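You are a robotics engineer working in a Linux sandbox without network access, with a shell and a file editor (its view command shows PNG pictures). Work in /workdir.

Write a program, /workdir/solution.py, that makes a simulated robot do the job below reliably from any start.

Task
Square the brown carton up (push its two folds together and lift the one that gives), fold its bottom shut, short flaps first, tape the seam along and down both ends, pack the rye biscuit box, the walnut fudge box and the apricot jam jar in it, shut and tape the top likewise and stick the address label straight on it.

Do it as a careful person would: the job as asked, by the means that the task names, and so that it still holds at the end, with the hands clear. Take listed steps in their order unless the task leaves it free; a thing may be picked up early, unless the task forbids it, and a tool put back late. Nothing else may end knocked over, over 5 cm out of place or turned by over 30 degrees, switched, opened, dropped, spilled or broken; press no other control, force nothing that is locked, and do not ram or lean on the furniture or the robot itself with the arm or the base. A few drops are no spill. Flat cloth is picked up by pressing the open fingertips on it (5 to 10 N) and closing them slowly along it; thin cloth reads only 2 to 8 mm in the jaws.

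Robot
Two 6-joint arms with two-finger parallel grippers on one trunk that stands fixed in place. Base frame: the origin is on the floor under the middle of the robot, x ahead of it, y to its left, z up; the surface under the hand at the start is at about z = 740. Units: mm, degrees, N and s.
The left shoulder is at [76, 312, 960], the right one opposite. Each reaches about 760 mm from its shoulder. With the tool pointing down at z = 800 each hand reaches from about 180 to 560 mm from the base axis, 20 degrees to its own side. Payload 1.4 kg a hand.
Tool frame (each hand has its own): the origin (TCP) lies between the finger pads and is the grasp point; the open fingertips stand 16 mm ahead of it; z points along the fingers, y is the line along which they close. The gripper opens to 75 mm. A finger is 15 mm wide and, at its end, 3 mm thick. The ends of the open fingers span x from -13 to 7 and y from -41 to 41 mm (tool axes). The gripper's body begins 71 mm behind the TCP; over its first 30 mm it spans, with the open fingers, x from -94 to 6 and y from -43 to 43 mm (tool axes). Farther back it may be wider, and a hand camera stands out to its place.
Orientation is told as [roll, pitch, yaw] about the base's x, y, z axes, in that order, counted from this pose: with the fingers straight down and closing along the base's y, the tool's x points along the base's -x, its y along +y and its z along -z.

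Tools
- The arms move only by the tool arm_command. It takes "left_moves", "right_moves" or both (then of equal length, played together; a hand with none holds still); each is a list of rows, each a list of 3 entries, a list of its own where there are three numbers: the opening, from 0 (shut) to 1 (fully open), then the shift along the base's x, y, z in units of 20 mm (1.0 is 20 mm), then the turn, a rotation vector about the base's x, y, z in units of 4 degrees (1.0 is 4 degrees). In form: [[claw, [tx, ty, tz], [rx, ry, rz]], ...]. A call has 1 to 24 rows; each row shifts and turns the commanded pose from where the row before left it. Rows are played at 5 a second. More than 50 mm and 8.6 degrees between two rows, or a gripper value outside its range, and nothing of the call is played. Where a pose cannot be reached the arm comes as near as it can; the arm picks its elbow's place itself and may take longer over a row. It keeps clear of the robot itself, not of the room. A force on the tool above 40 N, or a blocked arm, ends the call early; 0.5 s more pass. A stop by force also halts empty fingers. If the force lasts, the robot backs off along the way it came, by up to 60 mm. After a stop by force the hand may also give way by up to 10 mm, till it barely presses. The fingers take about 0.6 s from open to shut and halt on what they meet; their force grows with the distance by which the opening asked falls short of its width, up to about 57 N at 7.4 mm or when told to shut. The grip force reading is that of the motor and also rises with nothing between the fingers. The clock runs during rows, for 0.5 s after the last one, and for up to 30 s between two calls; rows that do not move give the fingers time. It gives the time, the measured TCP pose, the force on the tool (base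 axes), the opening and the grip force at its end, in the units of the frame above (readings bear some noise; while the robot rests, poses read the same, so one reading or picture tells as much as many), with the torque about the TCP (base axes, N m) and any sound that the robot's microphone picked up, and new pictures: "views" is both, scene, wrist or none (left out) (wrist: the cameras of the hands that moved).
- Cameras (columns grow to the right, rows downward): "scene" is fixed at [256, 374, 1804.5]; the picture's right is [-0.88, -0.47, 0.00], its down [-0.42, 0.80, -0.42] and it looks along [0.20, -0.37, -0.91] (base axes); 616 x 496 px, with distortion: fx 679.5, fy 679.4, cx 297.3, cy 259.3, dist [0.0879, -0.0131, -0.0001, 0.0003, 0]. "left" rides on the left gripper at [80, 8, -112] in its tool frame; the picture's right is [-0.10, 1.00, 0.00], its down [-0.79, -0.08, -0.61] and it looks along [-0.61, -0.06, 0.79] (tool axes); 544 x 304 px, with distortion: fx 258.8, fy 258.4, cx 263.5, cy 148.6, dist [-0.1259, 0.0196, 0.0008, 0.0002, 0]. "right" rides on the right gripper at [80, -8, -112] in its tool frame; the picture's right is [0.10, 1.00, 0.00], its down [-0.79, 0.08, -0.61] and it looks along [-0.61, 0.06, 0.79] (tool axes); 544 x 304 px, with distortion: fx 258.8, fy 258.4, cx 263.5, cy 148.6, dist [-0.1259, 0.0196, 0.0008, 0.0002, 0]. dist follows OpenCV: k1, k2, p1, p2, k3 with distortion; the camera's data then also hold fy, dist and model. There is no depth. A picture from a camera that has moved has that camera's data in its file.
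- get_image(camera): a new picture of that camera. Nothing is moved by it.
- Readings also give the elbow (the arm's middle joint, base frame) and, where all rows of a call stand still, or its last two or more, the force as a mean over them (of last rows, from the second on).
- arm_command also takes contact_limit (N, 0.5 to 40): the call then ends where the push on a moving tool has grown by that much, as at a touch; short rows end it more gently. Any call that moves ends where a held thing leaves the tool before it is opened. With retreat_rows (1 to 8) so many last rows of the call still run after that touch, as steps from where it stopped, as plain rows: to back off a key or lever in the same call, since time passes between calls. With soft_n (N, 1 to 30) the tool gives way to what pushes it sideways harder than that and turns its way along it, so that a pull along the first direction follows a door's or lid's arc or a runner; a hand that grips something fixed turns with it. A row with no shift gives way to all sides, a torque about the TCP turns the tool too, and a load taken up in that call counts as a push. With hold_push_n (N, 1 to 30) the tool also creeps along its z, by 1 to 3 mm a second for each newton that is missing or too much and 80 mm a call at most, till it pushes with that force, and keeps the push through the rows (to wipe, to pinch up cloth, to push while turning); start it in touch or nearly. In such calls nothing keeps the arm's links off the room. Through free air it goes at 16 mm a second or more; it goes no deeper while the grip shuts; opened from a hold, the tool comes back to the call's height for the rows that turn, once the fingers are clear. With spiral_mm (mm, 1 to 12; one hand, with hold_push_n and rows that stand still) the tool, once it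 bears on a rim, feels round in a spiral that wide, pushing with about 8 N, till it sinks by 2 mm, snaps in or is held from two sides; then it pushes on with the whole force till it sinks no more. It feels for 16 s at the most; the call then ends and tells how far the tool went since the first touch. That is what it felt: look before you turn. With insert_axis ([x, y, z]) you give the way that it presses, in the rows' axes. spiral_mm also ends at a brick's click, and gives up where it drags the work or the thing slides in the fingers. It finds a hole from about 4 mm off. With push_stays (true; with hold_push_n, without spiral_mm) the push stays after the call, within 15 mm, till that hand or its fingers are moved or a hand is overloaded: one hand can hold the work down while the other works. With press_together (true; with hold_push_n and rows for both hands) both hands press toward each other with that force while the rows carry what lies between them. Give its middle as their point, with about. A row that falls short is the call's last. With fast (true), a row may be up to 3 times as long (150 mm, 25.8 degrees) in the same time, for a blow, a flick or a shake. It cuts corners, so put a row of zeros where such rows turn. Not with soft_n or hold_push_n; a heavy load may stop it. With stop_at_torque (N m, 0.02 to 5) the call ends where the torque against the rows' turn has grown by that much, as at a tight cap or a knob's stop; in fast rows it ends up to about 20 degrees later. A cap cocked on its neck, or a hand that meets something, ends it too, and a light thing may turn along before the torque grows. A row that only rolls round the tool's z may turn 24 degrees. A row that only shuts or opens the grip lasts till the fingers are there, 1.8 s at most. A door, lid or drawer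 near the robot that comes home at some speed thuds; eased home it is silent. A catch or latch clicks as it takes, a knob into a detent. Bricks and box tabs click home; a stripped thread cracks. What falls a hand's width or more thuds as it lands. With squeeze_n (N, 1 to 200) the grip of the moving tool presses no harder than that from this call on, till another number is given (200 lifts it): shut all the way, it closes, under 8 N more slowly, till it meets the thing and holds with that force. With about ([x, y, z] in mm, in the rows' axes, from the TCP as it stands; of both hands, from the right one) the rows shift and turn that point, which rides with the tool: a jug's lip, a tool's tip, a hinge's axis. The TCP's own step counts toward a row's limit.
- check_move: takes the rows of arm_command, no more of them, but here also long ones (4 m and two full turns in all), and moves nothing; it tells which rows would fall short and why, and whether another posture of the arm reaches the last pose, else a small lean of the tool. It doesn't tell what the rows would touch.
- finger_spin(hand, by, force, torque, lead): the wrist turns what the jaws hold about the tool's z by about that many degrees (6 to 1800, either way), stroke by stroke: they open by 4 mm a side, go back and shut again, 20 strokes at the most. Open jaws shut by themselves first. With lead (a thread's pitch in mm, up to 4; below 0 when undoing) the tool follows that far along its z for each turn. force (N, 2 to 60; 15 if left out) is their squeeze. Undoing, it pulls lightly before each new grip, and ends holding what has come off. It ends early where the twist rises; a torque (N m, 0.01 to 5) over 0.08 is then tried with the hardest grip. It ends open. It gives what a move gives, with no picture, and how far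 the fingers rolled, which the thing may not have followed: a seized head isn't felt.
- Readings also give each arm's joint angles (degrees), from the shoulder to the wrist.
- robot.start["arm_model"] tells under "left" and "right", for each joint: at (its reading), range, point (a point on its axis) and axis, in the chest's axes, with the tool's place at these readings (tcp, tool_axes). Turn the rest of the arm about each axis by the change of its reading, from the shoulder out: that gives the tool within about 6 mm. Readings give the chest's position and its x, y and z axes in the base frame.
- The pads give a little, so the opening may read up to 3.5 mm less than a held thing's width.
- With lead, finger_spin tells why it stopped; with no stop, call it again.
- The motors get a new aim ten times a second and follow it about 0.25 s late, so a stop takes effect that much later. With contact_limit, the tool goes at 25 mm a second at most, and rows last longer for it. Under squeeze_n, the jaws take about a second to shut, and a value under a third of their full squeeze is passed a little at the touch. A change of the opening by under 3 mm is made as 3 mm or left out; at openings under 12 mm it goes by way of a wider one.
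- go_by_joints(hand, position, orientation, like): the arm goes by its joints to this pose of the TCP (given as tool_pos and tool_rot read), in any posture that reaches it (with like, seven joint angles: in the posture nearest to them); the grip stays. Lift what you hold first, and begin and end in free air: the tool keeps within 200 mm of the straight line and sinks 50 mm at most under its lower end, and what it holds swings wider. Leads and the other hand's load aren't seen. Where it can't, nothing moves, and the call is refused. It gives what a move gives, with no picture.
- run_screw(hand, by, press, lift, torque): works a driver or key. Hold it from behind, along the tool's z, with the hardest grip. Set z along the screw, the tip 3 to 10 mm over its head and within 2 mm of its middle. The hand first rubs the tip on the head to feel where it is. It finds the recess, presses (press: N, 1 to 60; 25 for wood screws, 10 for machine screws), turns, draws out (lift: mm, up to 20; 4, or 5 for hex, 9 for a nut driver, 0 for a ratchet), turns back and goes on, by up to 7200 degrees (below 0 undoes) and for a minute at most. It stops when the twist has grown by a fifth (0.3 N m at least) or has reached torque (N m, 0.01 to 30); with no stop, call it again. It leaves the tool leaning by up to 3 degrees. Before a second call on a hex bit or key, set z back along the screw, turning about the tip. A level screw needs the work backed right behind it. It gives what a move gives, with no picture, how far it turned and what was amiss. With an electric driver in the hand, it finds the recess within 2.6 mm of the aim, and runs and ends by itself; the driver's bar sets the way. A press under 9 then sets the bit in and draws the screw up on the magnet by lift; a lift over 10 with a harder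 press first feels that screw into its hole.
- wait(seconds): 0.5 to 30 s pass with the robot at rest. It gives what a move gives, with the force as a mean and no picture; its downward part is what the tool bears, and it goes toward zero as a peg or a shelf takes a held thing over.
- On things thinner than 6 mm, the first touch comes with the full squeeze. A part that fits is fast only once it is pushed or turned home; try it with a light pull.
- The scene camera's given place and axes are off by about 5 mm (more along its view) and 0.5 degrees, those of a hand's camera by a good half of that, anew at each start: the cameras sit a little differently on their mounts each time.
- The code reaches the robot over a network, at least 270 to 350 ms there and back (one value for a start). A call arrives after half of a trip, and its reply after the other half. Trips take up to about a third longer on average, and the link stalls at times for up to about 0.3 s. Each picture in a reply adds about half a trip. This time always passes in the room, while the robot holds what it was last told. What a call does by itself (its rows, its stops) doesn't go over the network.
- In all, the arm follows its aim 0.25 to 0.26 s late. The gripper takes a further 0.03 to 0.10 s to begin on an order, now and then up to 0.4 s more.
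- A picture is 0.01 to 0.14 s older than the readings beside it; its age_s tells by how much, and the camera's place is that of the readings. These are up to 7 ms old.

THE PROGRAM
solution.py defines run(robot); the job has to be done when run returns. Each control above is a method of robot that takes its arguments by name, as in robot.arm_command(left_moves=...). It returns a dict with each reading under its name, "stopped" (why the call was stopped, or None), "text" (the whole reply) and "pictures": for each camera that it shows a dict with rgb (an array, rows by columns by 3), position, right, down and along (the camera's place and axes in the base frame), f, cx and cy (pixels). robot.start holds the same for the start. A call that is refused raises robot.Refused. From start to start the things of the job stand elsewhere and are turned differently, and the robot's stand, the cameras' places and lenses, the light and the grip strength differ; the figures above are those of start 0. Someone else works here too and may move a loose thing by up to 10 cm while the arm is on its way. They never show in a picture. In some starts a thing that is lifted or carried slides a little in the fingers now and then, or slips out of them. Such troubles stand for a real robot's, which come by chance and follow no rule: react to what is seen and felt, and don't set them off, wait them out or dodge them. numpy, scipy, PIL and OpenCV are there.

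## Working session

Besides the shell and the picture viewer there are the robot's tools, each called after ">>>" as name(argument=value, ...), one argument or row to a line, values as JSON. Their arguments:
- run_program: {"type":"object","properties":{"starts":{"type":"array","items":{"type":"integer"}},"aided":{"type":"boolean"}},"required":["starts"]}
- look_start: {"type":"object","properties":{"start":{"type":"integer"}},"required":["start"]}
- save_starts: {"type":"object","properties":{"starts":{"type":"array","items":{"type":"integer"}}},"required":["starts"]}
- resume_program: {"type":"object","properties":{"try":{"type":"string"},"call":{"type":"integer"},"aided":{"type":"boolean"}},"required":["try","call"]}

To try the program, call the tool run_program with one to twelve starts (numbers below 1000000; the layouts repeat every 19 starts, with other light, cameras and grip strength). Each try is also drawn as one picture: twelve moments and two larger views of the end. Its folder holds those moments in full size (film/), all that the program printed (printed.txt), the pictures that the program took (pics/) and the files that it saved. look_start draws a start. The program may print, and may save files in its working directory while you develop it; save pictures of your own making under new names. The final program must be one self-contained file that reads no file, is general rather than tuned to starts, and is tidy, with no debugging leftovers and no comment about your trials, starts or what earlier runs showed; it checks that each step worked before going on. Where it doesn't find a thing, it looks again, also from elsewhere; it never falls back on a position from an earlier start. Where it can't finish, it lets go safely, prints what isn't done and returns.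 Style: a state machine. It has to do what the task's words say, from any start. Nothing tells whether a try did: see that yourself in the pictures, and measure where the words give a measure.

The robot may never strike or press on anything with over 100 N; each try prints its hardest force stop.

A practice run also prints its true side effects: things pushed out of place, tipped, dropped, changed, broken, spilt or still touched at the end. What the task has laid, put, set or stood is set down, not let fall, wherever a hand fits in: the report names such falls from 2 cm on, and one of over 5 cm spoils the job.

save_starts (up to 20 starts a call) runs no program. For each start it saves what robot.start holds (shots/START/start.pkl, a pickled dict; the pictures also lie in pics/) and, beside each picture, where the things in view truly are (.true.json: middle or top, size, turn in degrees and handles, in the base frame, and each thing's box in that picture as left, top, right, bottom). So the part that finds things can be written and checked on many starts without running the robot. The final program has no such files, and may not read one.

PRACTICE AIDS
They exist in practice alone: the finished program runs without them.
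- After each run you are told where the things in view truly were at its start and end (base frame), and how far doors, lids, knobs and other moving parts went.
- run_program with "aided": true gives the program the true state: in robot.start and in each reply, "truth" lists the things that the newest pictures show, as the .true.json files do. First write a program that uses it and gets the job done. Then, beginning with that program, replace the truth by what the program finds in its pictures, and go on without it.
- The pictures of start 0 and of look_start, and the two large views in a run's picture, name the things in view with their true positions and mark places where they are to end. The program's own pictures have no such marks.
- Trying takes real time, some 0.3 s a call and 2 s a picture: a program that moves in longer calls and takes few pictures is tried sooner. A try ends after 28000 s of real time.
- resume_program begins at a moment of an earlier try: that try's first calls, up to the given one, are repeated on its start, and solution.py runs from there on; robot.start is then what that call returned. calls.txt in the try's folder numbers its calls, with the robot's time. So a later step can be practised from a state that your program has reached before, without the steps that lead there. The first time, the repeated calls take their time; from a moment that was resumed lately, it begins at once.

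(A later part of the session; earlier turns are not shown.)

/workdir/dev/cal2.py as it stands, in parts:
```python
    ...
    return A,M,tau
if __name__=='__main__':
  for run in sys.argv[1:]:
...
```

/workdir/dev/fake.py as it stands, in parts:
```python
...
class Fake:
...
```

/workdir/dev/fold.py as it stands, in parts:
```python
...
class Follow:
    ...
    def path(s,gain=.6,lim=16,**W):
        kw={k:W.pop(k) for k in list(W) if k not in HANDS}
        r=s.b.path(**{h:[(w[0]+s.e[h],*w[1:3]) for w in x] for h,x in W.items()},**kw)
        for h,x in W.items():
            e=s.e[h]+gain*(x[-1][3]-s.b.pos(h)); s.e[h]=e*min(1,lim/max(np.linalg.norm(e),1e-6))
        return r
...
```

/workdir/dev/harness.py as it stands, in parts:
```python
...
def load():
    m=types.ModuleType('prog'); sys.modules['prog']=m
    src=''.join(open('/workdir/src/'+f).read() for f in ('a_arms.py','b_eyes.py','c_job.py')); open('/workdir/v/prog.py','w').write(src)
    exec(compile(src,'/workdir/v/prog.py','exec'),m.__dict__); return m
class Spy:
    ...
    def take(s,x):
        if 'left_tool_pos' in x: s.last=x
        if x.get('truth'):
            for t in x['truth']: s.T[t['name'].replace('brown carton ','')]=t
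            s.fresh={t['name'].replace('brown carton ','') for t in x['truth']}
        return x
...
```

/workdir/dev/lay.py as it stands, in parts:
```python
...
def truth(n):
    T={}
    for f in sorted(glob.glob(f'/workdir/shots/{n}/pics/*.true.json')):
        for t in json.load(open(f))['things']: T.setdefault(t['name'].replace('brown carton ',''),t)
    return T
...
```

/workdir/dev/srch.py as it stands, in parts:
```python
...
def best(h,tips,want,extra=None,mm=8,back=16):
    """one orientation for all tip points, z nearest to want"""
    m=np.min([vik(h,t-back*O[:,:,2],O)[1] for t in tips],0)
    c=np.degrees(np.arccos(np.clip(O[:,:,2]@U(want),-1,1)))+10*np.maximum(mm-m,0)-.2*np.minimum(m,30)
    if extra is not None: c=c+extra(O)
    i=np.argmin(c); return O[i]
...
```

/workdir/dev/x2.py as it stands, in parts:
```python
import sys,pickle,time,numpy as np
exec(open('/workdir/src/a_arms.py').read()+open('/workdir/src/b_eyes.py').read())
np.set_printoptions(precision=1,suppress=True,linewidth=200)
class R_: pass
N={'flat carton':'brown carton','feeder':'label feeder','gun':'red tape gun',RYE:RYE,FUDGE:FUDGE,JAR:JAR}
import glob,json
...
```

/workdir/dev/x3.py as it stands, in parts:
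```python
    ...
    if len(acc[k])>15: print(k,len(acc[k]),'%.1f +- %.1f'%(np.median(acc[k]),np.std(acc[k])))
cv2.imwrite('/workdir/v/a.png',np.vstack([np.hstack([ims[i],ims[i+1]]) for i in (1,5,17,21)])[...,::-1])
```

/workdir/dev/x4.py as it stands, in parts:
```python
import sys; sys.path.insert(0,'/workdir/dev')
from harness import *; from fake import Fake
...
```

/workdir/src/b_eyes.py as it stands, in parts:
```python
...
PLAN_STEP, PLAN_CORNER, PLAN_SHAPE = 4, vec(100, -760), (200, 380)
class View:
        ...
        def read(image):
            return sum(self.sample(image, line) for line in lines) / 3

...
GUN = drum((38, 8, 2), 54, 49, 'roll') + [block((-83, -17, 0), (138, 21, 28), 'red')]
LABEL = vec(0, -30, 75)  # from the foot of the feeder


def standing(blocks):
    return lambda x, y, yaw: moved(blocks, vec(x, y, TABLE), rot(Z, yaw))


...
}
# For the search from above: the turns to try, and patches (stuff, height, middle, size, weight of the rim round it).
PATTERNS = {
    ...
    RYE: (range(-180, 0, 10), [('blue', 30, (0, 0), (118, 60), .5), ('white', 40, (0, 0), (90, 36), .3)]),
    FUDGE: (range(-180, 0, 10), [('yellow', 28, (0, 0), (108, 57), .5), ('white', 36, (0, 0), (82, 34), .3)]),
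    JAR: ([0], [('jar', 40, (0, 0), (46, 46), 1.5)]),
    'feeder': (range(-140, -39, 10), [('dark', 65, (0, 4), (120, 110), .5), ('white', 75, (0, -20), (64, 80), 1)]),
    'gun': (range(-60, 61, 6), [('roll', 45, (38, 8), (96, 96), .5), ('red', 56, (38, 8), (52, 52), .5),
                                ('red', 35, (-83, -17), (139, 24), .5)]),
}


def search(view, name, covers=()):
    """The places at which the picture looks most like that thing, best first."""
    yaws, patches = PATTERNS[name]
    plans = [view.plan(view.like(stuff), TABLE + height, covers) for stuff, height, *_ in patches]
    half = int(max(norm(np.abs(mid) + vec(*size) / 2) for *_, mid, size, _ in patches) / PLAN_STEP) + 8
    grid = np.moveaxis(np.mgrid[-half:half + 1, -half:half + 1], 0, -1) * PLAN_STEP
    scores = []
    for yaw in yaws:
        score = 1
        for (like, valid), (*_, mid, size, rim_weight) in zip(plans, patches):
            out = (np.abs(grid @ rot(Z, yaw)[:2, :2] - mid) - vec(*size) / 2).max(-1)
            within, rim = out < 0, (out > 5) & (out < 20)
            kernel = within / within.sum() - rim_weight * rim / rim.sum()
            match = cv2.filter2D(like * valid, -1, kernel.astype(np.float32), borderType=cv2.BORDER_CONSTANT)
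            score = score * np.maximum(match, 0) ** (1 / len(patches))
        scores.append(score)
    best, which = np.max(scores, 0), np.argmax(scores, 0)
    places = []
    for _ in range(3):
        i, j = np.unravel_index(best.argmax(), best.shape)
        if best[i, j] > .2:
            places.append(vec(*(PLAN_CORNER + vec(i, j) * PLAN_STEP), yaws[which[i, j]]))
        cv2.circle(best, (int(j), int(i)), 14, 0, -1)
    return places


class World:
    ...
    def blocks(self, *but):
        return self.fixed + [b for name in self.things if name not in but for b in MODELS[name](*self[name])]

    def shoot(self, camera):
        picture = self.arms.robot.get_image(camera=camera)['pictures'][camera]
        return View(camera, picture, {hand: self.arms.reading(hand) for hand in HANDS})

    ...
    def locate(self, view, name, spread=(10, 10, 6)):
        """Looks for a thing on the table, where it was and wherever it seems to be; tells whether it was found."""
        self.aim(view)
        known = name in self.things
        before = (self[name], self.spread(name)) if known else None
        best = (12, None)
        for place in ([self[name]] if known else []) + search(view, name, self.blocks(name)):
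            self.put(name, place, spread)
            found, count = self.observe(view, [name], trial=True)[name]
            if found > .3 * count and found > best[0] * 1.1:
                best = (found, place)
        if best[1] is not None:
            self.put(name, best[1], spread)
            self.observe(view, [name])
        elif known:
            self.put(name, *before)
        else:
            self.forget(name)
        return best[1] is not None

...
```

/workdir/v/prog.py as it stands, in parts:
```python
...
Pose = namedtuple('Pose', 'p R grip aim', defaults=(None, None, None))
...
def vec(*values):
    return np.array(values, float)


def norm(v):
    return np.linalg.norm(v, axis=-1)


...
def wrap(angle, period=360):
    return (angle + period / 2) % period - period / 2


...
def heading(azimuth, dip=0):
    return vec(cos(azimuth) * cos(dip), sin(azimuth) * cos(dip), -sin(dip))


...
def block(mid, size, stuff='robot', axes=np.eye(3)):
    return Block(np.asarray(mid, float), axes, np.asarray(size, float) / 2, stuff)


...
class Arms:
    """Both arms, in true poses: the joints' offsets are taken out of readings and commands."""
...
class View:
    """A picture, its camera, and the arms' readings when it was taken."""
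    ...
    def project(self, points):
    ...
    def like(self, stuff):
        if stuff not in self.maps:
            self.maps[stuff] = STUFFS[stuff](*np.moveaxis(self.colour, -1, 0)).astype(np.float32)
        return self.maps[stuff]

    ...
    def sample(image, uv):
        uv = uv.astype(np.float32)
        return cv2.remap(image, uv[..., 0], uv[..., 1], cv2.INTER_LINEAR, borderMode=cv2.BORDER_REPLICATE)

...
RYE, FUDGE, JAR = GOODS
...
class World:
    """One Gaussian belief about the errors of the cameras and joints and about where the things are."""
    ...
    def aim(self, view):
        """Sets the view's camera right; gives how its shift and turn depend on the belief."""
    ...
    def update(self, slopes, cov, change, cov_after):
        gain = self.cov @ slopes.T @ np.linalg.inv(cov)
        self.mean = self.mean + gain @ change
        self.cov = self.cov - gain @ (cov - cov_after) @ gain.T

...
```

View /workdir/start0/pics/000_scene.png

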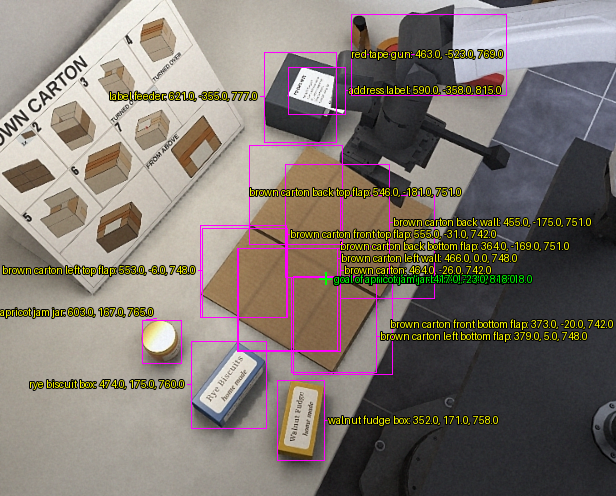

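View /workdir/runs/081_start7/film.png

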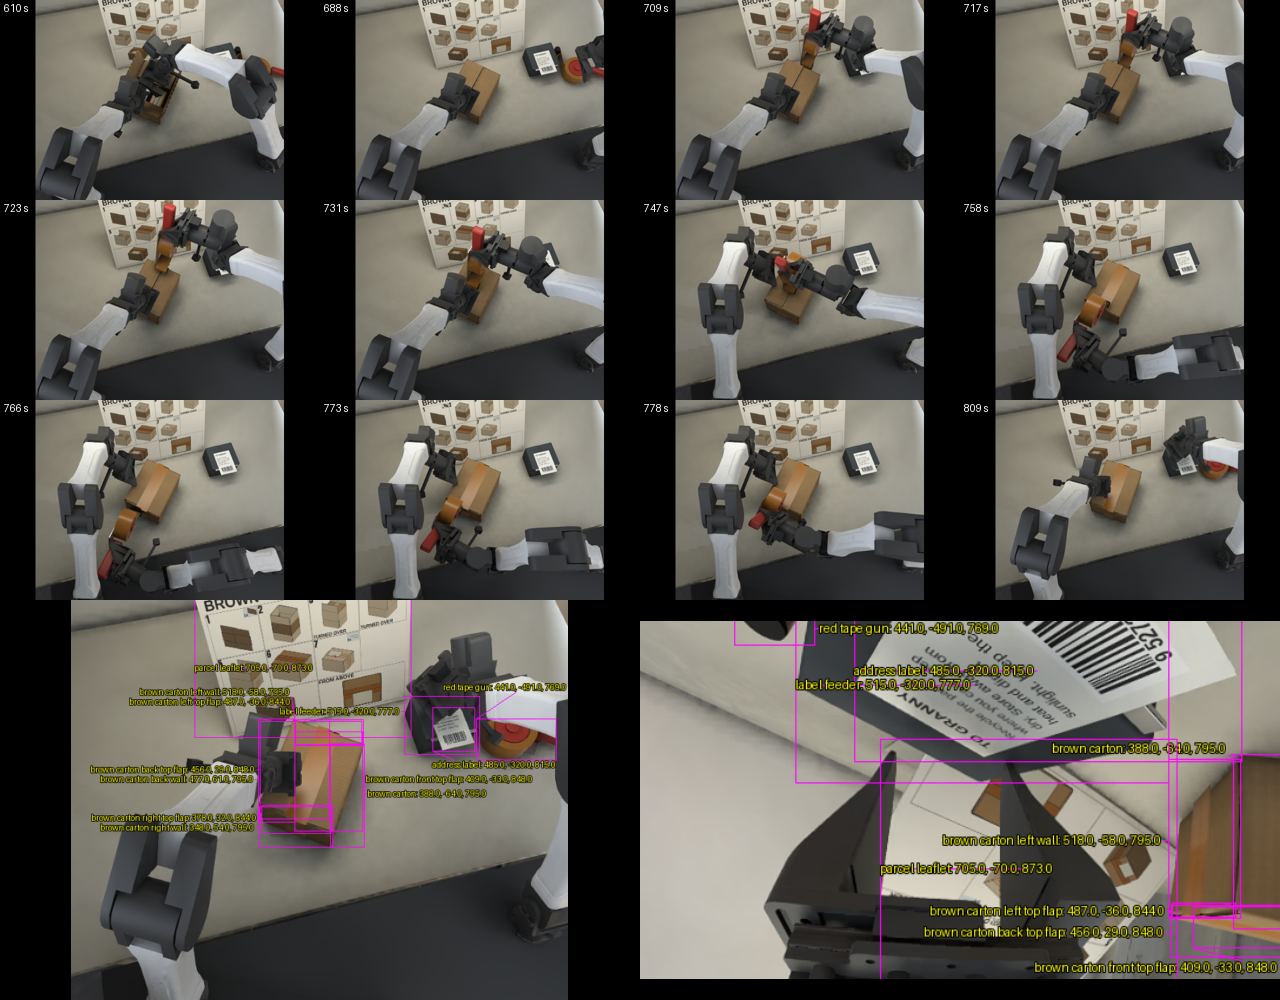

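```bash
cd /workdir; cat > dev/y1.py <<'E'
import sys; sys.path.insert(0,'/workdir/dev')
from harness import *; from fake import Fake
import cv2
P=load(); globals().update({k:v for k,v in P.__dict__.items() if not k.startswith('__')})
N={'flat carton':'brown carton','gun':'red tape gun','feeder':'label feeder',RYE:RYE,FUDGE:FUDGE,JAR:JAR}
def views(n,run='088'):
    V,T=pickle.load(open(f'/workdir/runs/{run}_start{n}/views.pkl','rb'))
    return [View(c,p,{h:Pose(*x) for h,x in r.items()}) for c,p,r in V],T
def err(W,T,k):
    if k not in W.things: return 'none'
    if N[k] not in T: return W[k]
    e=W[k]-vec(*T[N[k]]['centre'][:2],T[N[k]]['yaw']); e[2]=wrap(e[2],180)*(k!=JAR); return e
if __name__=='__main__':
    rows=[]
    for n in (1,7,14,15,17):
        Vs,T=views(n); v=Vs[0]; W=World(Arms(Fake(n))); W.aim(v); print(n,v.white,v.eye)
        ims=[v.rgb]+[np.repeat((v.like(s)*255).astype(np.uint8)[...,None],3,2) for s in ('card','yellow','jar','white')]
        rows.append(np.hstack([cv2.resize(i,(370,298),interpolation=cv2.INTER_AREA) for i in ims]))
    cv2.imwrite('/workdir/v/a.png',np.vstack(rows)[...,::-1])
E
timeout 200 python3 dev/y1.py
```

```text
1 [ 4.9  0.2 -0. ] [  85.5   -9.9 1723.1]
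7 [ 4.9  0.1 -0.1] [  72.   98. 1711.]
14 [ 5.2  0.2 -0.1] [ 121.5 1039.3 1475. ]
15 [ 4.9  0.2 -0. ] [ 371.4 -730.7 1820.9]
17 [ 5.   0.2 -0.1] [  78.9 -372.4 1640.6]
```

View /workdir/v/a.png

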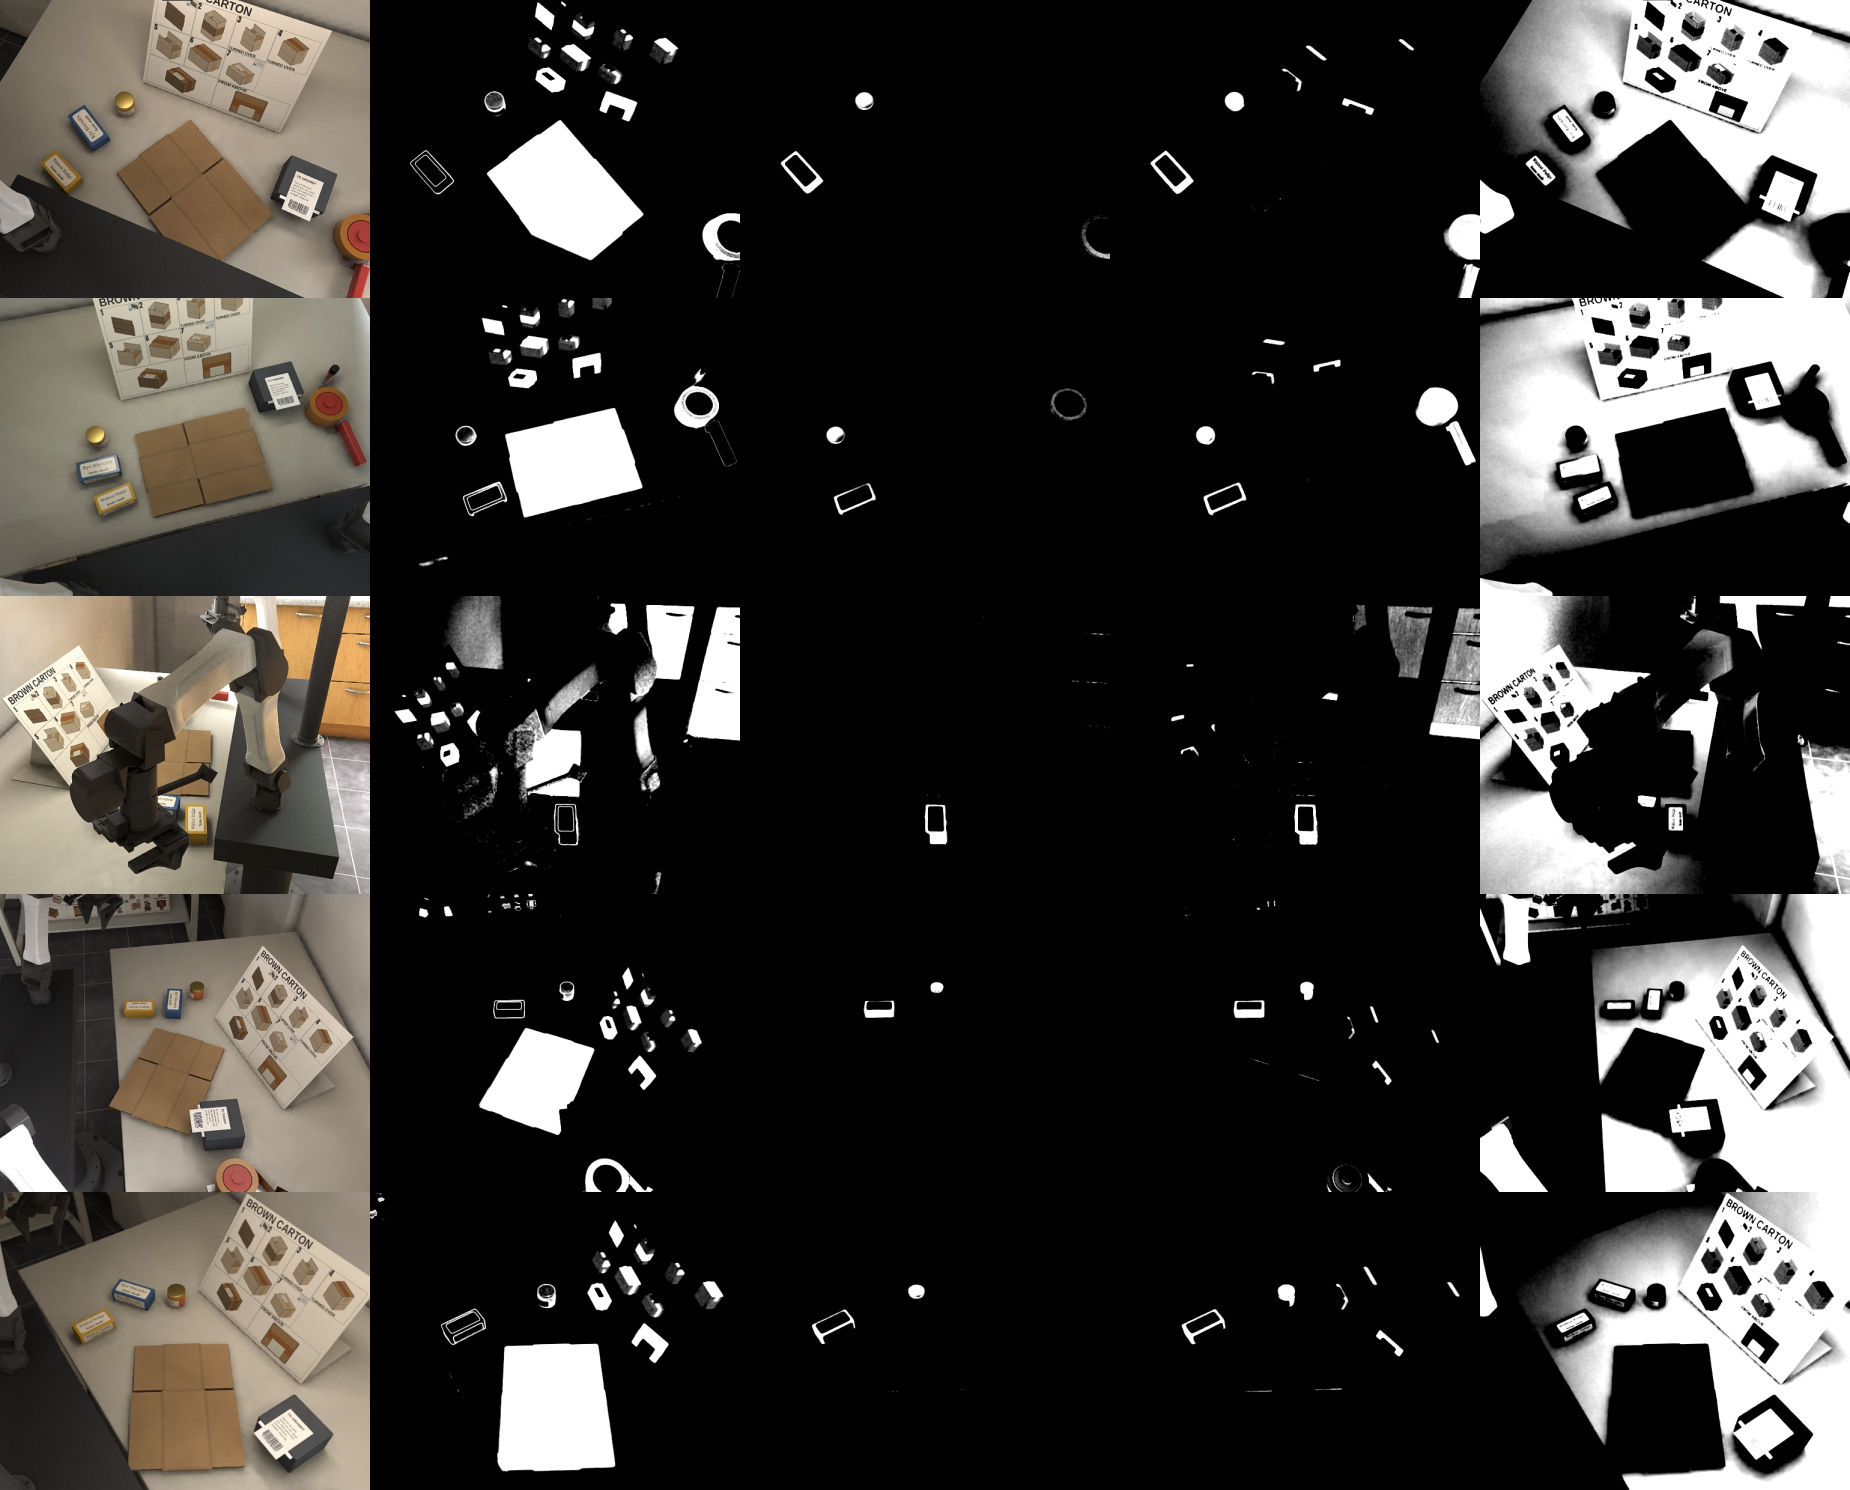

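>>> save_starts(
  starts=[19,20,21,22,23,24,25,26,27,28,29,30,31,32,33,34,35,36,37,52],
)

```text
shots/19: start.pkl, pics/000_scene.true.json, pics/000_right.true.json, pics/000_left.true.json
shots/20: start.pkl, pics/000_scene.true.json, pics/000_right.true.json, pics/000_left.true.json
shots/21: start.pkl, pics/000_scene.true.json, pics/000_right.true.json, pics/000_left.true.json
shots/22: start.pkl, pics/000_scene.true.json, pics/000_right.true.json, pics/000_left.true.json
shots/23: start.pkl, pics/000_scene.true.json, pics/000_right.true.json, pics/000_left.true.json
shots/24: start.pkl, pics/000_scene.true.json, pics/000_right.true.json, pics/000_left.true.json
shots/25: start.pkl, pics/000_scene.true.json, pics/000_right.true.json, pics/000_left.true.json
shots/26: start.pkl, pics/000_scene.true.json, pics/000_right.true.json, pics/000_left.true.json
shots/27: start.pkl, pics/000_scene.true.json, pics/000_right.true.json, pics/000_left.true.json
shots/28: start.pkl, pics/000_scene.true.json, pics/000_right.true.json, pics/000_left.true.json
shots/29: start.pkl, pics/000_scene.true.json, pics/000_right.true.json, pics/000_left.true.json
shots/30: start.pkl, pics/000_scene.true.json, pics/000_right.true.json, pics/000_left.true.json
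shots/31: start.pkl, pics/000_scene.true.json, pics/000_right.true.json, pics/000_left.true.json
shots/32: start.pkl, pics/000_scene.true.json, pics/000_right.true.json, pics/000_left.true.json
shots/33: start.pkl, pics/000_scene.true.json, pics/000_right.true.json, pics/000_left.true.json
shots/34: start.pkl, pics/000_scene.true.json, pics/000_right.true.json, pics/000_left.true.json
shots/35: start.pkl, pics/000_scene.true.json, pics/000_right.true.json, pics/000_left.true.json
shots/36: start.pkl, pics/000_scene.true.json, pics/000_right.true.json, pics/000_left.true.json
shots/37: start.pkl, pics/000_scene.true.json, pics/000_right.true.json, pics/000_left.true.json
shots/52: start.pkl, pics/000_scene.true.json, pics/000_right.true.json, pics/000_left.true.json
```

```bash
cd /workdir; python3 - <<'E'
import pickle,numpy as np,sys,glob
sys.path.insert(0,'dev'); from lay import truth
np.set_printoptions(precision=0,suppress=True,linewidth=200)
for n in sorted((int(f.split('/')[1]) for f in glob.glob('shots/*')),key=lambda n:(n%19,n)):
    s=pickle.load(open(f'shots/{n}/start.pkl','rb')); p=s['pictures']['scene']; T=truth(n); c=T.get('brown carton'); f=T.get('label feeder')
    print(n,np.array(p['position']),round(p['f']),p['rgb'].shape[:2],np.array(s['left_tool_pos']),np.array(s['right_tool_pos']),c and (c['centre'][:2],c['yaw']),f and f['centre'][:2])
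E
```

```text
0 [ 256.  374. 1804.] 680 (496, 616) [325. 526. 957.] [ 354. -172.  957.] ([464.0, -26.0], -94.0) [621.0, -355.0]
19 [ 343.  202. 1690.] 542 (496, 616) [ 298.  151. 1012.] [318. -99. 957.] ([464.0, -26.0], -94.0) [621.0, -355.0]
1 [  86.  -10. 1723.] 630 (496, 616) [ 270.  289. 1028.] [273.   9. 957.] None [419.0, -216.0]
20 [  64.  -62. 1769.] 556 (496, 616) [ 266.  291. 1026.] [ 311. -361.  954.] None [419.0, -216.0]
2 [  71. -192. 2050.] 682 (496, 616) [336. 380. 957.] [273.   1. 957.] ([382.0, 147.0], -86.0) [565.0, -170.0]
21 [ 145.  381. 1719.] 560 (496, 616) [322. 332. 982.] [273.   2. 957.] ([382.0, 147.0], -86.0) [565.0, -170.0]
3 [  96.  349. 2035.] 682 (496, 616) [313. 238. 992.] [270. -36. 957.] ([370.0, 34.0], -107.0) [495.0, -244.0]
22 [ 222.  327. 1693.] 510 (496, 616) [ 322.  228. 1020.] [ 269.  -49. 1005.] ([370.0, 34.0], -107.0) [495.0, -244.0]
4 [ 200.  247. 1702.] 542 (496, 616) [325. 400. 957.] [270.  46. 957.] ([410.0, 197.0], -85.0) [471.0, -148.0]
23 [ 231.  196. 1713.] 532 (496, 616) [309. 374. 990.] [273.   7. 957.] ([410.0, 197.0], -85.0) [471.0, -148.0]
5 [  89.  -79. 1727.] 676 (496, 616) [299. 260. 981.] [270. -38. 978.] ([350.0, 81.0], -110.0) [469.0, -258.0]
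24 [ -67.   86. 2151.] 682 (496, 616) [242. 599. 958.] [274. -16. 957.] ([350.0, 81.0], -110.0) [469.0, -257.0]
6 [  69.  117. 1716.] 682 (496, 616) [275. 348. 985.] [272.  20. 957.] ([398.0, 174.0], -99.0) [547.0, -137.0]
25 [ 170.  315. 1725.] 662 (496, 616) [261. 298. 956.] [274.  18. 957.] None [547.0, -137.0]
7 [  72.   98. 1711.] 577 (496, 616) [339. 202. 957.] [ 316. -110.  957.] ([359.0, 25.0], -90.0) [515.0, -320.0]
26 [ 210.   72. 1747.] 516 (496, 616) [ 297.  153. 1005.] [ 318. -104.  957.] ([359.0, 25.0], -90.0) [515.0, -320.0]
8 [   3.  -39. 2078.] 682 (496, 616) [342. 390. 957.] [271.  43. 957.] ([323.0, 127.0], -85.0) [459.0, -219.0]
27 [ 128.   86. 1752.] 604 (496, 616) [354. 351. 957.] [273.   1. 957.] ([323.0, 127.0], -85.0) [459.0, -219.0]
9 [ 216.  353. 1692.] 560 (496, 616) [248. 306. 957.] [273.  11. 957.] ([470.0, 184.0], -83.0) [556.0, -129.0]
28 [ 104.   76. 2043.] 682 (496, 616) [345. 412. 957.] [274.   1. 957.] ([470.0, 184.0], -83.0) [556.0, -129.0]
10 [  93.  102. 2134.] 682 (496, 616) [ 227.  496. 1014.] [321. -95. 957.] ([456.0, 53.0], -81.0) [616.0, -241.0]
29 [ 270.  237. 1806.] 644 (496, 616) [ 227.  495. 1023.] [ 317. -102.  957.] ([456.0, 53.0], -81.0) [616.0, -241.0]
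11 [ 191.  227. 1752.] 558 (496, 616) [249. 308. 956.] [274.  12. 957.] None [515.0, -220.0]
30 [ 163.  318. 1818.] 599 (496, 616) [214. 615. 958.] [273. -20. 957.] ([400.0, 132.0], -108.0) [515.0, -220.0]
12 [ 315.   -3. 1730.] 555 (496, 616) [309. 299. 956.] [273. -11. 957.] ([476.0, 146.0], -64.0) [577.0, -191.0]
31 [ 353.  -23. 1732.] 618 (496, 616) [ 303.  309. 1024.] [274. -18. 957.] ([476.0, 146.0], -64.0) [577.0, -191.0]
13 [  24.   14. 1706.] 682 (496, 616) [ 295.  265. 1026.] [270. -50. 957.] None [521.0, -252.0]
32 [ 135.  134. 1759.] 650 (496, 616) [ 315.  305. 1028.] [ 296. -402.  954.] ([388.0, 47.0], -117.0) [521.0, -252.0]
14 [ 122. 1039. 1475.] 682 (496, 616) [334. 254. 994.] [272. -32. 980.] ([344.0, 83.0], -83.0) [431.0, -244.0]
33 [   9.  134. 1668.] 604 (496, 616) [335. 282. 957.] [272. -25. 957.] ([344.0, 84.0], -83.0) [431.0, -244.0]
52 [ 124.  245. 1683.] 604 (496, 616) [332. 341. 956.] [273.  -5. 957.] ([344.0, 83.0], -83.0) [431.0, -244.0]
15 [ 371. -731. 1821.] 682 (496, 616) [212. 512. 957.] [273. -26. 956.] None None
34 [ 157.   95. 1650.] 599 (496, 616) [372. 301. 957.] [326. -78. 957.] None [564.0, -204.0]
16 [ 175.  107. 1726.] 543 (496, 616) [ 318.  328. 1007.] [274. -15. 957.] ([361.0, 63.0], -112.0) [478.0, -192.0]
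35 [ 244.  168. 1736.] 428 (496, 616) [292. 311. 977.] [272. -31. 957.] ([361.0, 63.0], -112.0) [478.0, -192.0]
17 [  79. -372. 1641.] 682 (496, 616) [ 293.  265. 1007.] [ 309. -365.  954.] None [512.0, -160.0]
36 [ 210.  200. 1738.] 598 (496, 616) [281. 366. 956.] [272.  19. 957.] None [512.0, -160.0]
18 [ 180.  199. 1766.] 546 (496, 616) [158. 538. 994.] [271.  36. 957.] ([353.0, 165.0], -87.0) [478.0, -141.0]
37 [ -40.   47. 2036.] 682 (496, 616) [269. 357. 956.] [271.  41. 957.] ([353.0, 165.0], -87.0) [478.0, -141.0]
```

```bash
cd /workdir; cat > dev/layouts.py <<'E'
import json,glob,pickle,numpy as np
def all_truth():
    L={n:{} for n in range(19)}
    for f in sorted(glob.glob('/workdir/shots/*/pics/*.true.json')):
        n=int(f.split('/')[3])%19
        for t in json.load(open(f))['things']: L[n].setdefault(t['name'].replace('brown carton ',''),t)
    for n in (1,15,17):
        for k,t in pickle.load(open(f'/workdir/runs/088_start{n}/views.pkl','rb'))[1].items(): L[n].setdefault(k,t)
    return L
if __name__=='__main__':
    L=all_truth()
    for n,T in L.items():
        o=f'{n:2d}'
        for k in ('brown carton','label feeder','red tape gun','parcel leaflet'):
            t=T.get(k); o+=' | '+(f"{t['centre'][0]:.0f},{t['centre'][1]:.0f},{t['yaw']:.0f}" if t else '-')
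        print(o)
    print(L[1]['parcel leaflet'])
E
python3 dev/layouts.py
cat > dev/y2.py <<'E'
from y1 import *
ims=[]
for n in (1,17):
    Vs,T=views(n); v=Vs[0]; t=T.get('parcel leaflet'); print(t)
    if not t: continue
    c=vec(*t['centre']); R=rot(Z,t['yaw']); up=R@vec(0,sin(36),cos(36)); g=np.mgrid[200:-200:-1,-260:260]
    Pts=c+g[0][...,None]*up+g[1][...,None]*R[:,0]; im=v.sample(v.rgb,v.project(Pts)); im[::50,::4]=0; im[::4,10::50]=0; ims.append(im)
cv2.imwrite('/workdir/v/a.png',np.hstack(ims)[...,::-1])
E
cd dev; timeout 100 python3 y2.py
```

```text
 0 | 464,-26,-94 | 621,-355,-83 | 463,-523,8 | -
 1 | 340,103,-119 | 419,-216,-92 | 320,-387,-2 | 653,90,-90
 2 | 382,147,-86 | 565,-170,-90 | 436,-305,0 | -
 3 | 370,34,-107 | 495,-244,-79 | 379,-414,8 | -
 4 | 410,197,-85 | 471,-148,-90 | 397,-347,11 | 691,33,-95
 5 | 350,81,-110 | 469,-257,-82 | - | 660,48,-91
 6 | 398,174,-99 | 547,-137,-96 | 428,-324,13 | -
 7 | 359,25,-90 | 515,-320,-90 | 386,-455,0 | 705,-70,-90
 8 | 323,127,-85 | 459,-219,-90 | - | 639,38,-90
 9 | 470,184,-83 | 556,-129,-99 | 462,-320,9 | -
10 | 456,53,-81 | 616,-241,-77 | 459,-447,2 | -
11 | 400,132,-108 | 515,-220,-90 | 386,-355,0 | 705,30,-90
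12 | 476,146,-64 | 577,-191,-116 | - | -
13 | 388,47,-117 | 521,-252,-92 | 375,-438,-9 | 684,47,-90
14 | 344,83,-83 | 431,-244,-87 | - | 669,-6,-94
15 | 487,68,-120 | 564,-204,-93 | 539,-379,2 | 799,64,-72
16 | 361,63,-112 | 478,-192,-97 | - | -
17 | 405,118,-121 | 512,-160,-89 | 418,-348,-13 | 723,150,-86
18 | 353,165,-87 | 478,-141,-92 | - | 673,76,-95
{'name': 'parcel leaflet', 'centre': [653.0, 90.0, 873.0], 'size': [420.0, 193.0, 265.0], 'yaw': -90.0, 'tilt': 0, 'foot_top_z': [740.0, 1005.0], 'box': [58, 162, 281, 331]}
{'name': 'parcel leaflet', 'centre': [653.0, 90.0, 873.0], 'size': [420.0, 193.0, 265.0], 'yaw': -90.0, 'tilt': 0, 'foot_top_z': [740.0, 1005.0]}
{'name': 'parcel leaflet', 'centre': [723.0, 150.0, 873.0], 'size': [420.0, 193.0, 265.0], 'yaw': -86.0, 'tilt': 0, 'foot_top_z': [740.0, 1005.0]}
```

View /workdir/v/a.png

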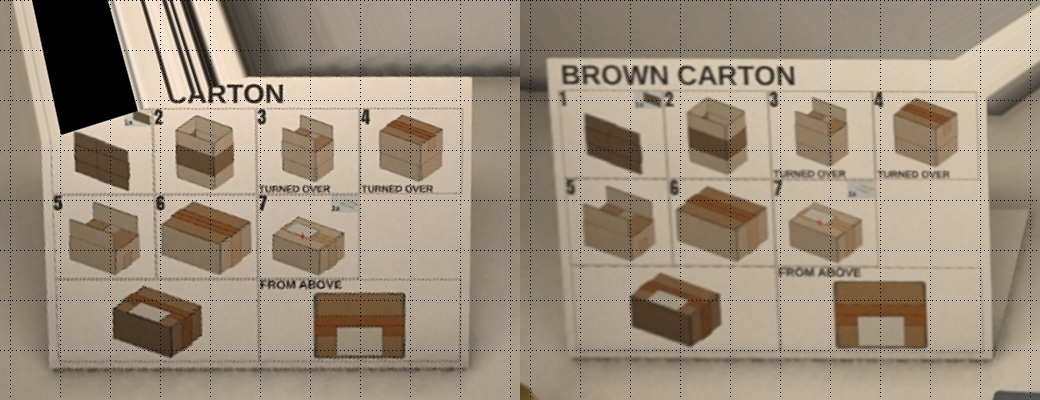

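```bash
cd /workdir/dev; cat > y2.py <<'E'
from y1 import *
for n in (1,15,17):
    Vs,T=views(n); v=Vs[0]; t=T.get('parcel leaflet')
    R=rot(Z,t['yaw']); c=vec(*t['centre'][:2],740)-96*R[:,1]; up=R@vec(0,sin(27),cos(27)); g=np.mgrid[0:297,-210:210]
    Pts=c+g[0][...,None]*up+g[1][...,None]*R[:,0]; im=v.sample(v.like('card'),v.project(Pts))
    k,lab,st,cen=cv2.connectedComponentsWithStats((im>.4).astype(np.uint8))
    print(n,[(int(s[0]+s[2]/2-210),int(s[1]+s[3]/2),int(s[2]),int(s[3]),int(s[4])) for s in st[1:] if s[4]>300])
E
timeout 100 python3 y2.py
```

```text
1 [(99, 42, 91, 71, 4827), (-101, 47, 87, 76, 4297), (65, 125, 29, 38, 563), (-50, 141, 82, 66, 2557), (-130, 134, 25, 26, 433), (-149, 217, 51, 56, 1934), (-49, 218, 55, 33, 1172), (149, 245, 56, 38, 1171)]
15 [(105, 47, 91, 70, 4733), (-92, 51, 85, 73, 4095), (74, 129, 29, 39, 616), (-39, 145, 81, 65, 2584), (-119, 138, 25, 25, 418), (-135, 221, 49, 54, 1793), (-36, 221, 53, 33, 1182), (76, 229, 18, 37, 349), (161, 248, 55, 38, 1165)]
17 [(103, 53, 93, 70, 4767), (-99, 58, 88, 75, 4197), (71, 136, 30, 38, 612), (-127, 138, 27, 41, 695), (-45, 152, 82, 65, 2665), (-144, 229, 50, 55, 1854), (-43, 229, 54, 33, 1160), (159, 252, 56, 43, 1203)]
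```

```bash
cd /workdir; python3 - <<'E'
import re
s=open('src/b_eyes.py').read()
s=s.replace("""    FUDGE: (range(-180, 0, 10), [('yellow', 28, (0, 0), (108, 57), .5), ('white', 36, (0, 0), (82, 34), .3)]),
""","""    FUDGE: (range(-180, 0, 10), [('yellow', 28, (27, 0), (54, 57), .3), ('yellow', 28, (-27, 0), (54, 57), .3),
                                 ('white', 36, (0, 0), (82, 34), .3)]),
""")
s=s.replace("""                                ('red', 35, (-83, -17), (139, 24), .5)]),
}""","""                                ('red', 35, (-83, -17), (139, 24), .5)]),
    'leaflet': (range(-126, -53, 3), [('card', 42, (102, 21), (88, 58), 1), ('card', 46, (-98, 24), (84, 58), 1),
                                      ('card', 130, (-45, 66), (80, 56), .5)]),
}""")
s=s.replace("""LABEL = vec(0, -30, 75)  # from the foot of the feeder
""","""LABEL = vec(0, -30, 75)  # from the foot of the feeder
LEAFLET = [block((0, 76, 128), (430, 20, 305), 'white', rot(X, -27)), block((0, 115, 30), (430, 160, 60), 'white')]
""")
s=s.replace("places.append(vec(*(PLAN_CORNER + vec(i, j) * PLAN_STEP), yaws[which[i, j]]))","places.append(vec(*(PLAN_CORNER + vec(i, j) * PLAN_STEP), yaws[which[i, j]])); SC.append(best[i,j])")
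s=s.replace("def search(","SC=[]\ndef search(")
open('src/b_eyes.py','w').write(s)
E
cat > dev/y3.py <<'E'
from y1 import *
from layouts import all_truth
L=all_truth(); N['leaflet']='parcel leaflet'
ns=sorted((int(f.split('/')[-1]) for f in __import__('glob').glob('/workdir/shots/*')))
for n in ns[int(sys.argv[1])::2]:
    r=Fake(n); W=World(Arms(r)); v=W.shoot('scene'); T=L[n%19]; o=f'{n:2d}'
    for k in ('flat carton','leaflet','feeder','gun',RYE,FUDGE,JAR):
        del P.SC[:]
        if k=='leaflet':
            pl=search(v,k,W.blocks()); t=T.get(N[k])
            if pl: W.fixed=standing(LEAFLET)(*pl[0]); c=pl[0][:2]+96*heading(pl[0][2]+90)[:2]; o+=f" L{P.SC[0]:.2f}/{(P.SC+[0])[1]:.2f}"+str(np.round(np.r_[c,pl[0][2]]-(vec(*t['centre'][:2],t['yaw']) if t else 0)).astype(int))
            else: o+=' L-'
            continue
        W.locate(v,k,(20,20,8)); e=err(W,T,k)
        o+=f' {k[:2]}'+('-' if isinstance(e,str) else '?' if N[k] not in T else '+' if norm(e[:2])<22 and abs(e[2])<6 else 'BAD'+str(np.round(e).astype(int)))+','.join('%d'%(100*x) for x in P.SC)
    print(o)
E
cd dev; (timeout 280 python3 y3.py 0 > /tmp/a &  timeout 280 python3 y3.py 1 > /tmp/b; wait); sort -n /tmp/a /tmp/b
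```

```text
 0 fl+92,62,58 L0.69/0.28[831 -62 -96] fe+51,31,23 gu- ry+46,26,26 wa+43 ap-39,32
 1 fl+47,39,36 L0.26/0.00[29 46 27] fe-30,29 gu- ry- wa+43 ap-76,66
 2 fl+36,29,29 L0.70/0.27[752 100 -90] fe+58,29,27 gu+52 ry+37,30,21 wa+43,24 ap-93
 3 fl+54,50,40 L0.66/0.27[724   7 -93] fe-27,24,22 gu- ry-25 wa-24 ap-62
 4 fl+72,66,56 L0.67/0.29[ 8  1 -1] fe- gu- ry-25 wa- ap-45,44,29
 5 fl+43,36,32 L- fe+57,26,22 gu- ryBAD[-26 -42 -89]34,27,24 wa+42 ap-65,26,24
 6 fl+61,54,50 L0.73/0.30[696 169 -87] fe-34 gu- ry-32,23 wa-22 ap-79,28
 7 fl+76,56,56 L0.43/0.31[53 38 27] fe-26,20 gu- ry- wa-29 ap-24,23
 8 fl+37,35,29 L0.66/0.26[5 6 0] fe+61,31,30 gu?71,27 ry+60,36,26 wa-20 ap-83,31
 9 fl+72,58,57 L0.70/0.30[779 158 -96] fe+58,27,26 gu- ry-46,24,21 wa-32 ap-61,26,26
10 fl+64,59,52 L0.69/0.27[804  32 -90] fe+55,28,23 gu+70,29 ry+51,31,31 wa-41,22 ap-79,31
11 fl+65,56,54 L0.68/0.30[ 3 18  0] fe+35,27,24 gu- ry- wa- ap-52,50,36
12 fl+88,64,53 L0.66/0.27[825  89 -75] fe+61,27,25 gu?71,27 ry+56,29,28 wa-21 ap-92
13 fl+56,44,43 L0.36/0.21[41 53 33] fe-21,21,20 gu- ry-28 wa+43 ap-42,27
14 fl+80,60,55 L0.41/0.40[64 22 37] fe-31,28,21 gu- ry+50,31,25 wa+33,25,20 ap-66,66,31
15 fl+94,60,59 L0.62/0.29[ 4 -2  0] fe+57,36,30 gu- ry+60,37,30 wa-32,23 ap+85,79,29
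16 fl+45,42,34 L0.68/0.28[727 101 -99] fe-25,21,21 gu?68,27 ry-34,23 wa-31 ap-32,25
17 fl+98,63,62 L0.66/0.27[12  8  2] fe+41,22 gu- ry-39,26,24 wa+41,26 ap+85
18 fl+58,57,51 L0.66/0.27[14 -2 -1] fe-24,21 gu?56 ry+52,30,30 wa+44,21 ap-75,33
19 fl+51,46,41 L0.67/0.29[827 -82 -96] fe+48,32,25 gu+67,28 ry-34,25,21 wa- ap-37,23
20 fl+91,64,60 L0.72/0.28[7 2 0] fe+63,31,29 gu+30 ry-28,24 wa+44,22 ap-95
21 fl+53,52,45 L0.65/0.33[768  72 -90] fe+55,22,21 gu- ry-20 wa+34 ap-
22 fl+44,44,36 L0.48/0.32[724 -21 -93] fe-23,22 gu- ry-29,20,20 wa-23 ap-
23 fl+81,69,54 L0.66/0.27[-8  5 -1] fe-28 gu- ry- wa- ap-44,30,27
24 fl+59,46,45 L0.66/0.25[20 16  1] fe+52,32,26 gu?70,28 ry-42,26 wa-36,22 ap-94,23,21
25 fl+51,50,46 L0.67/0.28[688 164 -90] fe+48,27 gu- ry-26 wa- ap-85,28
26 fl+58,57,47 L0.71/0.30[11 10  0] fe-25,22,21 gu- ry- wa- ap-62
27 fl+57,54,50 L0.34/0.00[27 42 27] fe-28,27,25 gu-35 ry+53,32,20 wa- ap-27,27,27
28 fl+72,60,51 L0.69/0.26[779 146 -96] fe+58,25,22 gu+72,26 ry-28 wa+33,22 ap-80
29 fl+85,66,55 L0.67/0.26[796  28 -90] fe+47,30,28 gu- ry+42,27,22 wa-42,20 ap-59,35,23
30 fl+79,70,54 L0.66/0.28[15 -2  0] fe+37,34,23 gu- ry-43,25,22 wa-41 ap-47,21
31 fl+90,62,56 L0.61/0.26[805  89 -75] fe+56,24,23 gu?55 ry+56,32,32 wa-24,22 apBAD[-261   12    0]95,40
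32 fl+96,62,61 L0.71/0.29[8 5 0] fe+59,26,25 gu+61,21 ry-24,21 wa- ap-28
33 fl+62,59,56 L0.38/0.27[53 46 31] fe-24,20,20 gu- ry+51,25,21 wa- ap-28
34 fl+74,58,54 L0.70/0.28[4 2 0] fe-27 gu- ry-25,22 wa+41 ap-
35 fl+58,47,44 L0.69/0.28[735 109 -99] fe+25,23,22 gu?55,22 ry- wa- ap-
36 fl+59,48,48 L0.69/0.29[16  4  2] fe+37,27,23 gu+40 ry- wa-22 ap-74,22
37 fl+51,45,42 L0.65/0.27[7 7 2] fe+42,26,21 gu?67,24 ry-26,22 wa- ap-55,25,22
52 fl+58,57,53 L0.70/0.34[ 3 -7  1] fe-24,21,20 gu- ry+44,25 wa- ap-28
```

```bash
cd /workdir; python3 - <<'E'
import re
s=open('src/b_eyes.py').read()
a=s.index('# For the search from above'); b=s.index('SC=[]')
s=s[:a]+"""# For the search from above: the least score, the turns to try, and patches
# (stuff, height, middle, size, weight of the rim round it).
PATTERNS = {
    'flat carton': (.5, range(-140, -39, 5), [('card', 10, (75, 0), (350, 256), 1)]),
    'leaflet': (.52, range(-126, -53, 3), [('card', 42, (102, 21), (88, 58), 1), ('card', 46, (-98, 24), (84, 58), 1),
                                           ('card', 130, (-45, 66), (80, 56), .5)]),
    'feeder': (.38, range(-140, -39, 10), [('dark', 65, (0, 4), (120, 110), .5), ('white', 75, (0, -20), (64, 80), 1)]),
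    'gun': (.38, range(-60, 91, 6), [('roll', 45, (38, 8), (96, 96), .5), ('red', 56, (38, 8), (52, 52), .5),
                                     ('red', 35, (-83, -17), (139, 24), .5)]),
    RYE: (.36, range(-180, 0, 10), [('blue', 30, (0, 0), (118, 60), .5), ('white', 40, (0, 0), (90, 36), .3)]),
    FUDGE: (.3, range(-180, 0, 10), [('yellow', 28, (27, 0), (54, 57), .3), ('yellow', 28, (-27, 0), (54, 57), .3),
                                     ('white', 36, (0, 0), (82, 34), .3)]),
    JAR: (.45, [0], [('jar', 40, (0, 0), (46, 46), 1.5), ('yellow', 48, (0, 0), (42, 42), 1.5)]),
}


"""+s[b:]
s=s.replace("    yaws, patches = PATTERNS[name]\n","    least, yaws, patches = PATTERNS[name]\n").replace("if best[i, j] > .2:","if best[i, j] > least:")
s=s.replace("        best = (12, None)\n","        best = (4, None)\n")
open('src/b_eyes.py','w').write(s)
E
cd dev; (timeout 280 python3 y3.py 0 > /tmp/a &  timeout 280 python3 y3.py 1 > /tmp/b; wait); sort -n /tmp/a /tmp/b | sed 's/ L[^]]*\]//'
```

```text
 0 fl+92,62,58 fe+51 gu- ry+46 wa+43 ap-
 1 fl- L- fe- gu- ry- wa+42 ap+75
 2 fl- fe+58 gu+51 ry+37 wa+42 ap+90
 3 fl+54,50 fe- gu- ry- wa- ap-
 4 fl+72,66,56 fe- gu- ry- wa- ap-
 5 fl- L- fe+56 gu- ry- wa+43 ap-
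 6 fl+61,54,50 fe- gu- ry- wa- ap+70
 7 fl+76,56,56 L- fe- gu- ry- wa- ap-
 8 fl- fe+61 gu?70 ry+60 wa- ap-73
 9 fl+72,58,57 fe+58 gu- ry-46 wa+32 ap-50
10 fl+64,59,52 fe+55 gu+70 ry+51 wa+41 ap-66
11 fl+65,56,54 fe- gu- ry- wa- ap-
12 fl+88,64,53 fe+61 gu?71 ry+56 wa- ap-81
13 fl+56 L- fe- gu- ry- wa+43 ap-
14 fl+80,60,55 L- fe- gu- ry+50 wa+33 ap+59
15 fl+94,60,59 fe+57 gu- ry+60,37 wa-32 ap+81,76
16 fl- fe- gu?68 ry- wa+31 ap-
17 fl+98,63,62 fe+41 gu- ry-39 wa+41 ap+84
18 fl+58,57,51 fe- gu?56 ry+52 wa+44 ap-65
19 fl+51 fe+48 gu+67 ry- wa- ap-
20 fl+91,64,60 fe+63 gu- ry- wa+43 ap-89
21 fl+53,52 fe+55 gu- ry- wa+35 ap-
22 fl- L- fe- gu- ry- wa- ap-
23 fl+81,69,54 fe- gu- ry- wa- ap-
24 fl+59 fe+53 gu?70 ry+42 wa+36 ap-83
25 fl+51,50 fe+48 gu- ry- wa- ap+77
26 fl+58,57 fe- gu- ry- wa- ap-
27 fl+57,54,50 L- fe- gu- ry+53 wa- ap-
28 fl+72,60,51 fe+58 gu+72 ry- wa+33 ap-72
29 fl+85,66,55 fe+47 gu- ry+42 wa+42 ap-49
30 fl+79,70,54 fe- gu- ry-41 wa+40 ap-
31 fl+90,62,56 fe+56 gu?55 ry+56 wa- ap+89
32 fl+96,62,61 fe+59 gu+61 ry- wa- ap-
33 fl+62,59,56 L- fe- gu- ry+51 wa- ap-
34 fl+74,58,54 fe- gu- ry- wa+41 ap-
35 fl+58 fe- gu?54 ry- wa- ap-
36 fl+59 fe- gu+39 ry- wa- ap-63
37 fl+51 fe+42 gu?67 ry- wa- ap+47
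52 fl+58,57,53 fe- gu- ry+44 wa- ap-
```

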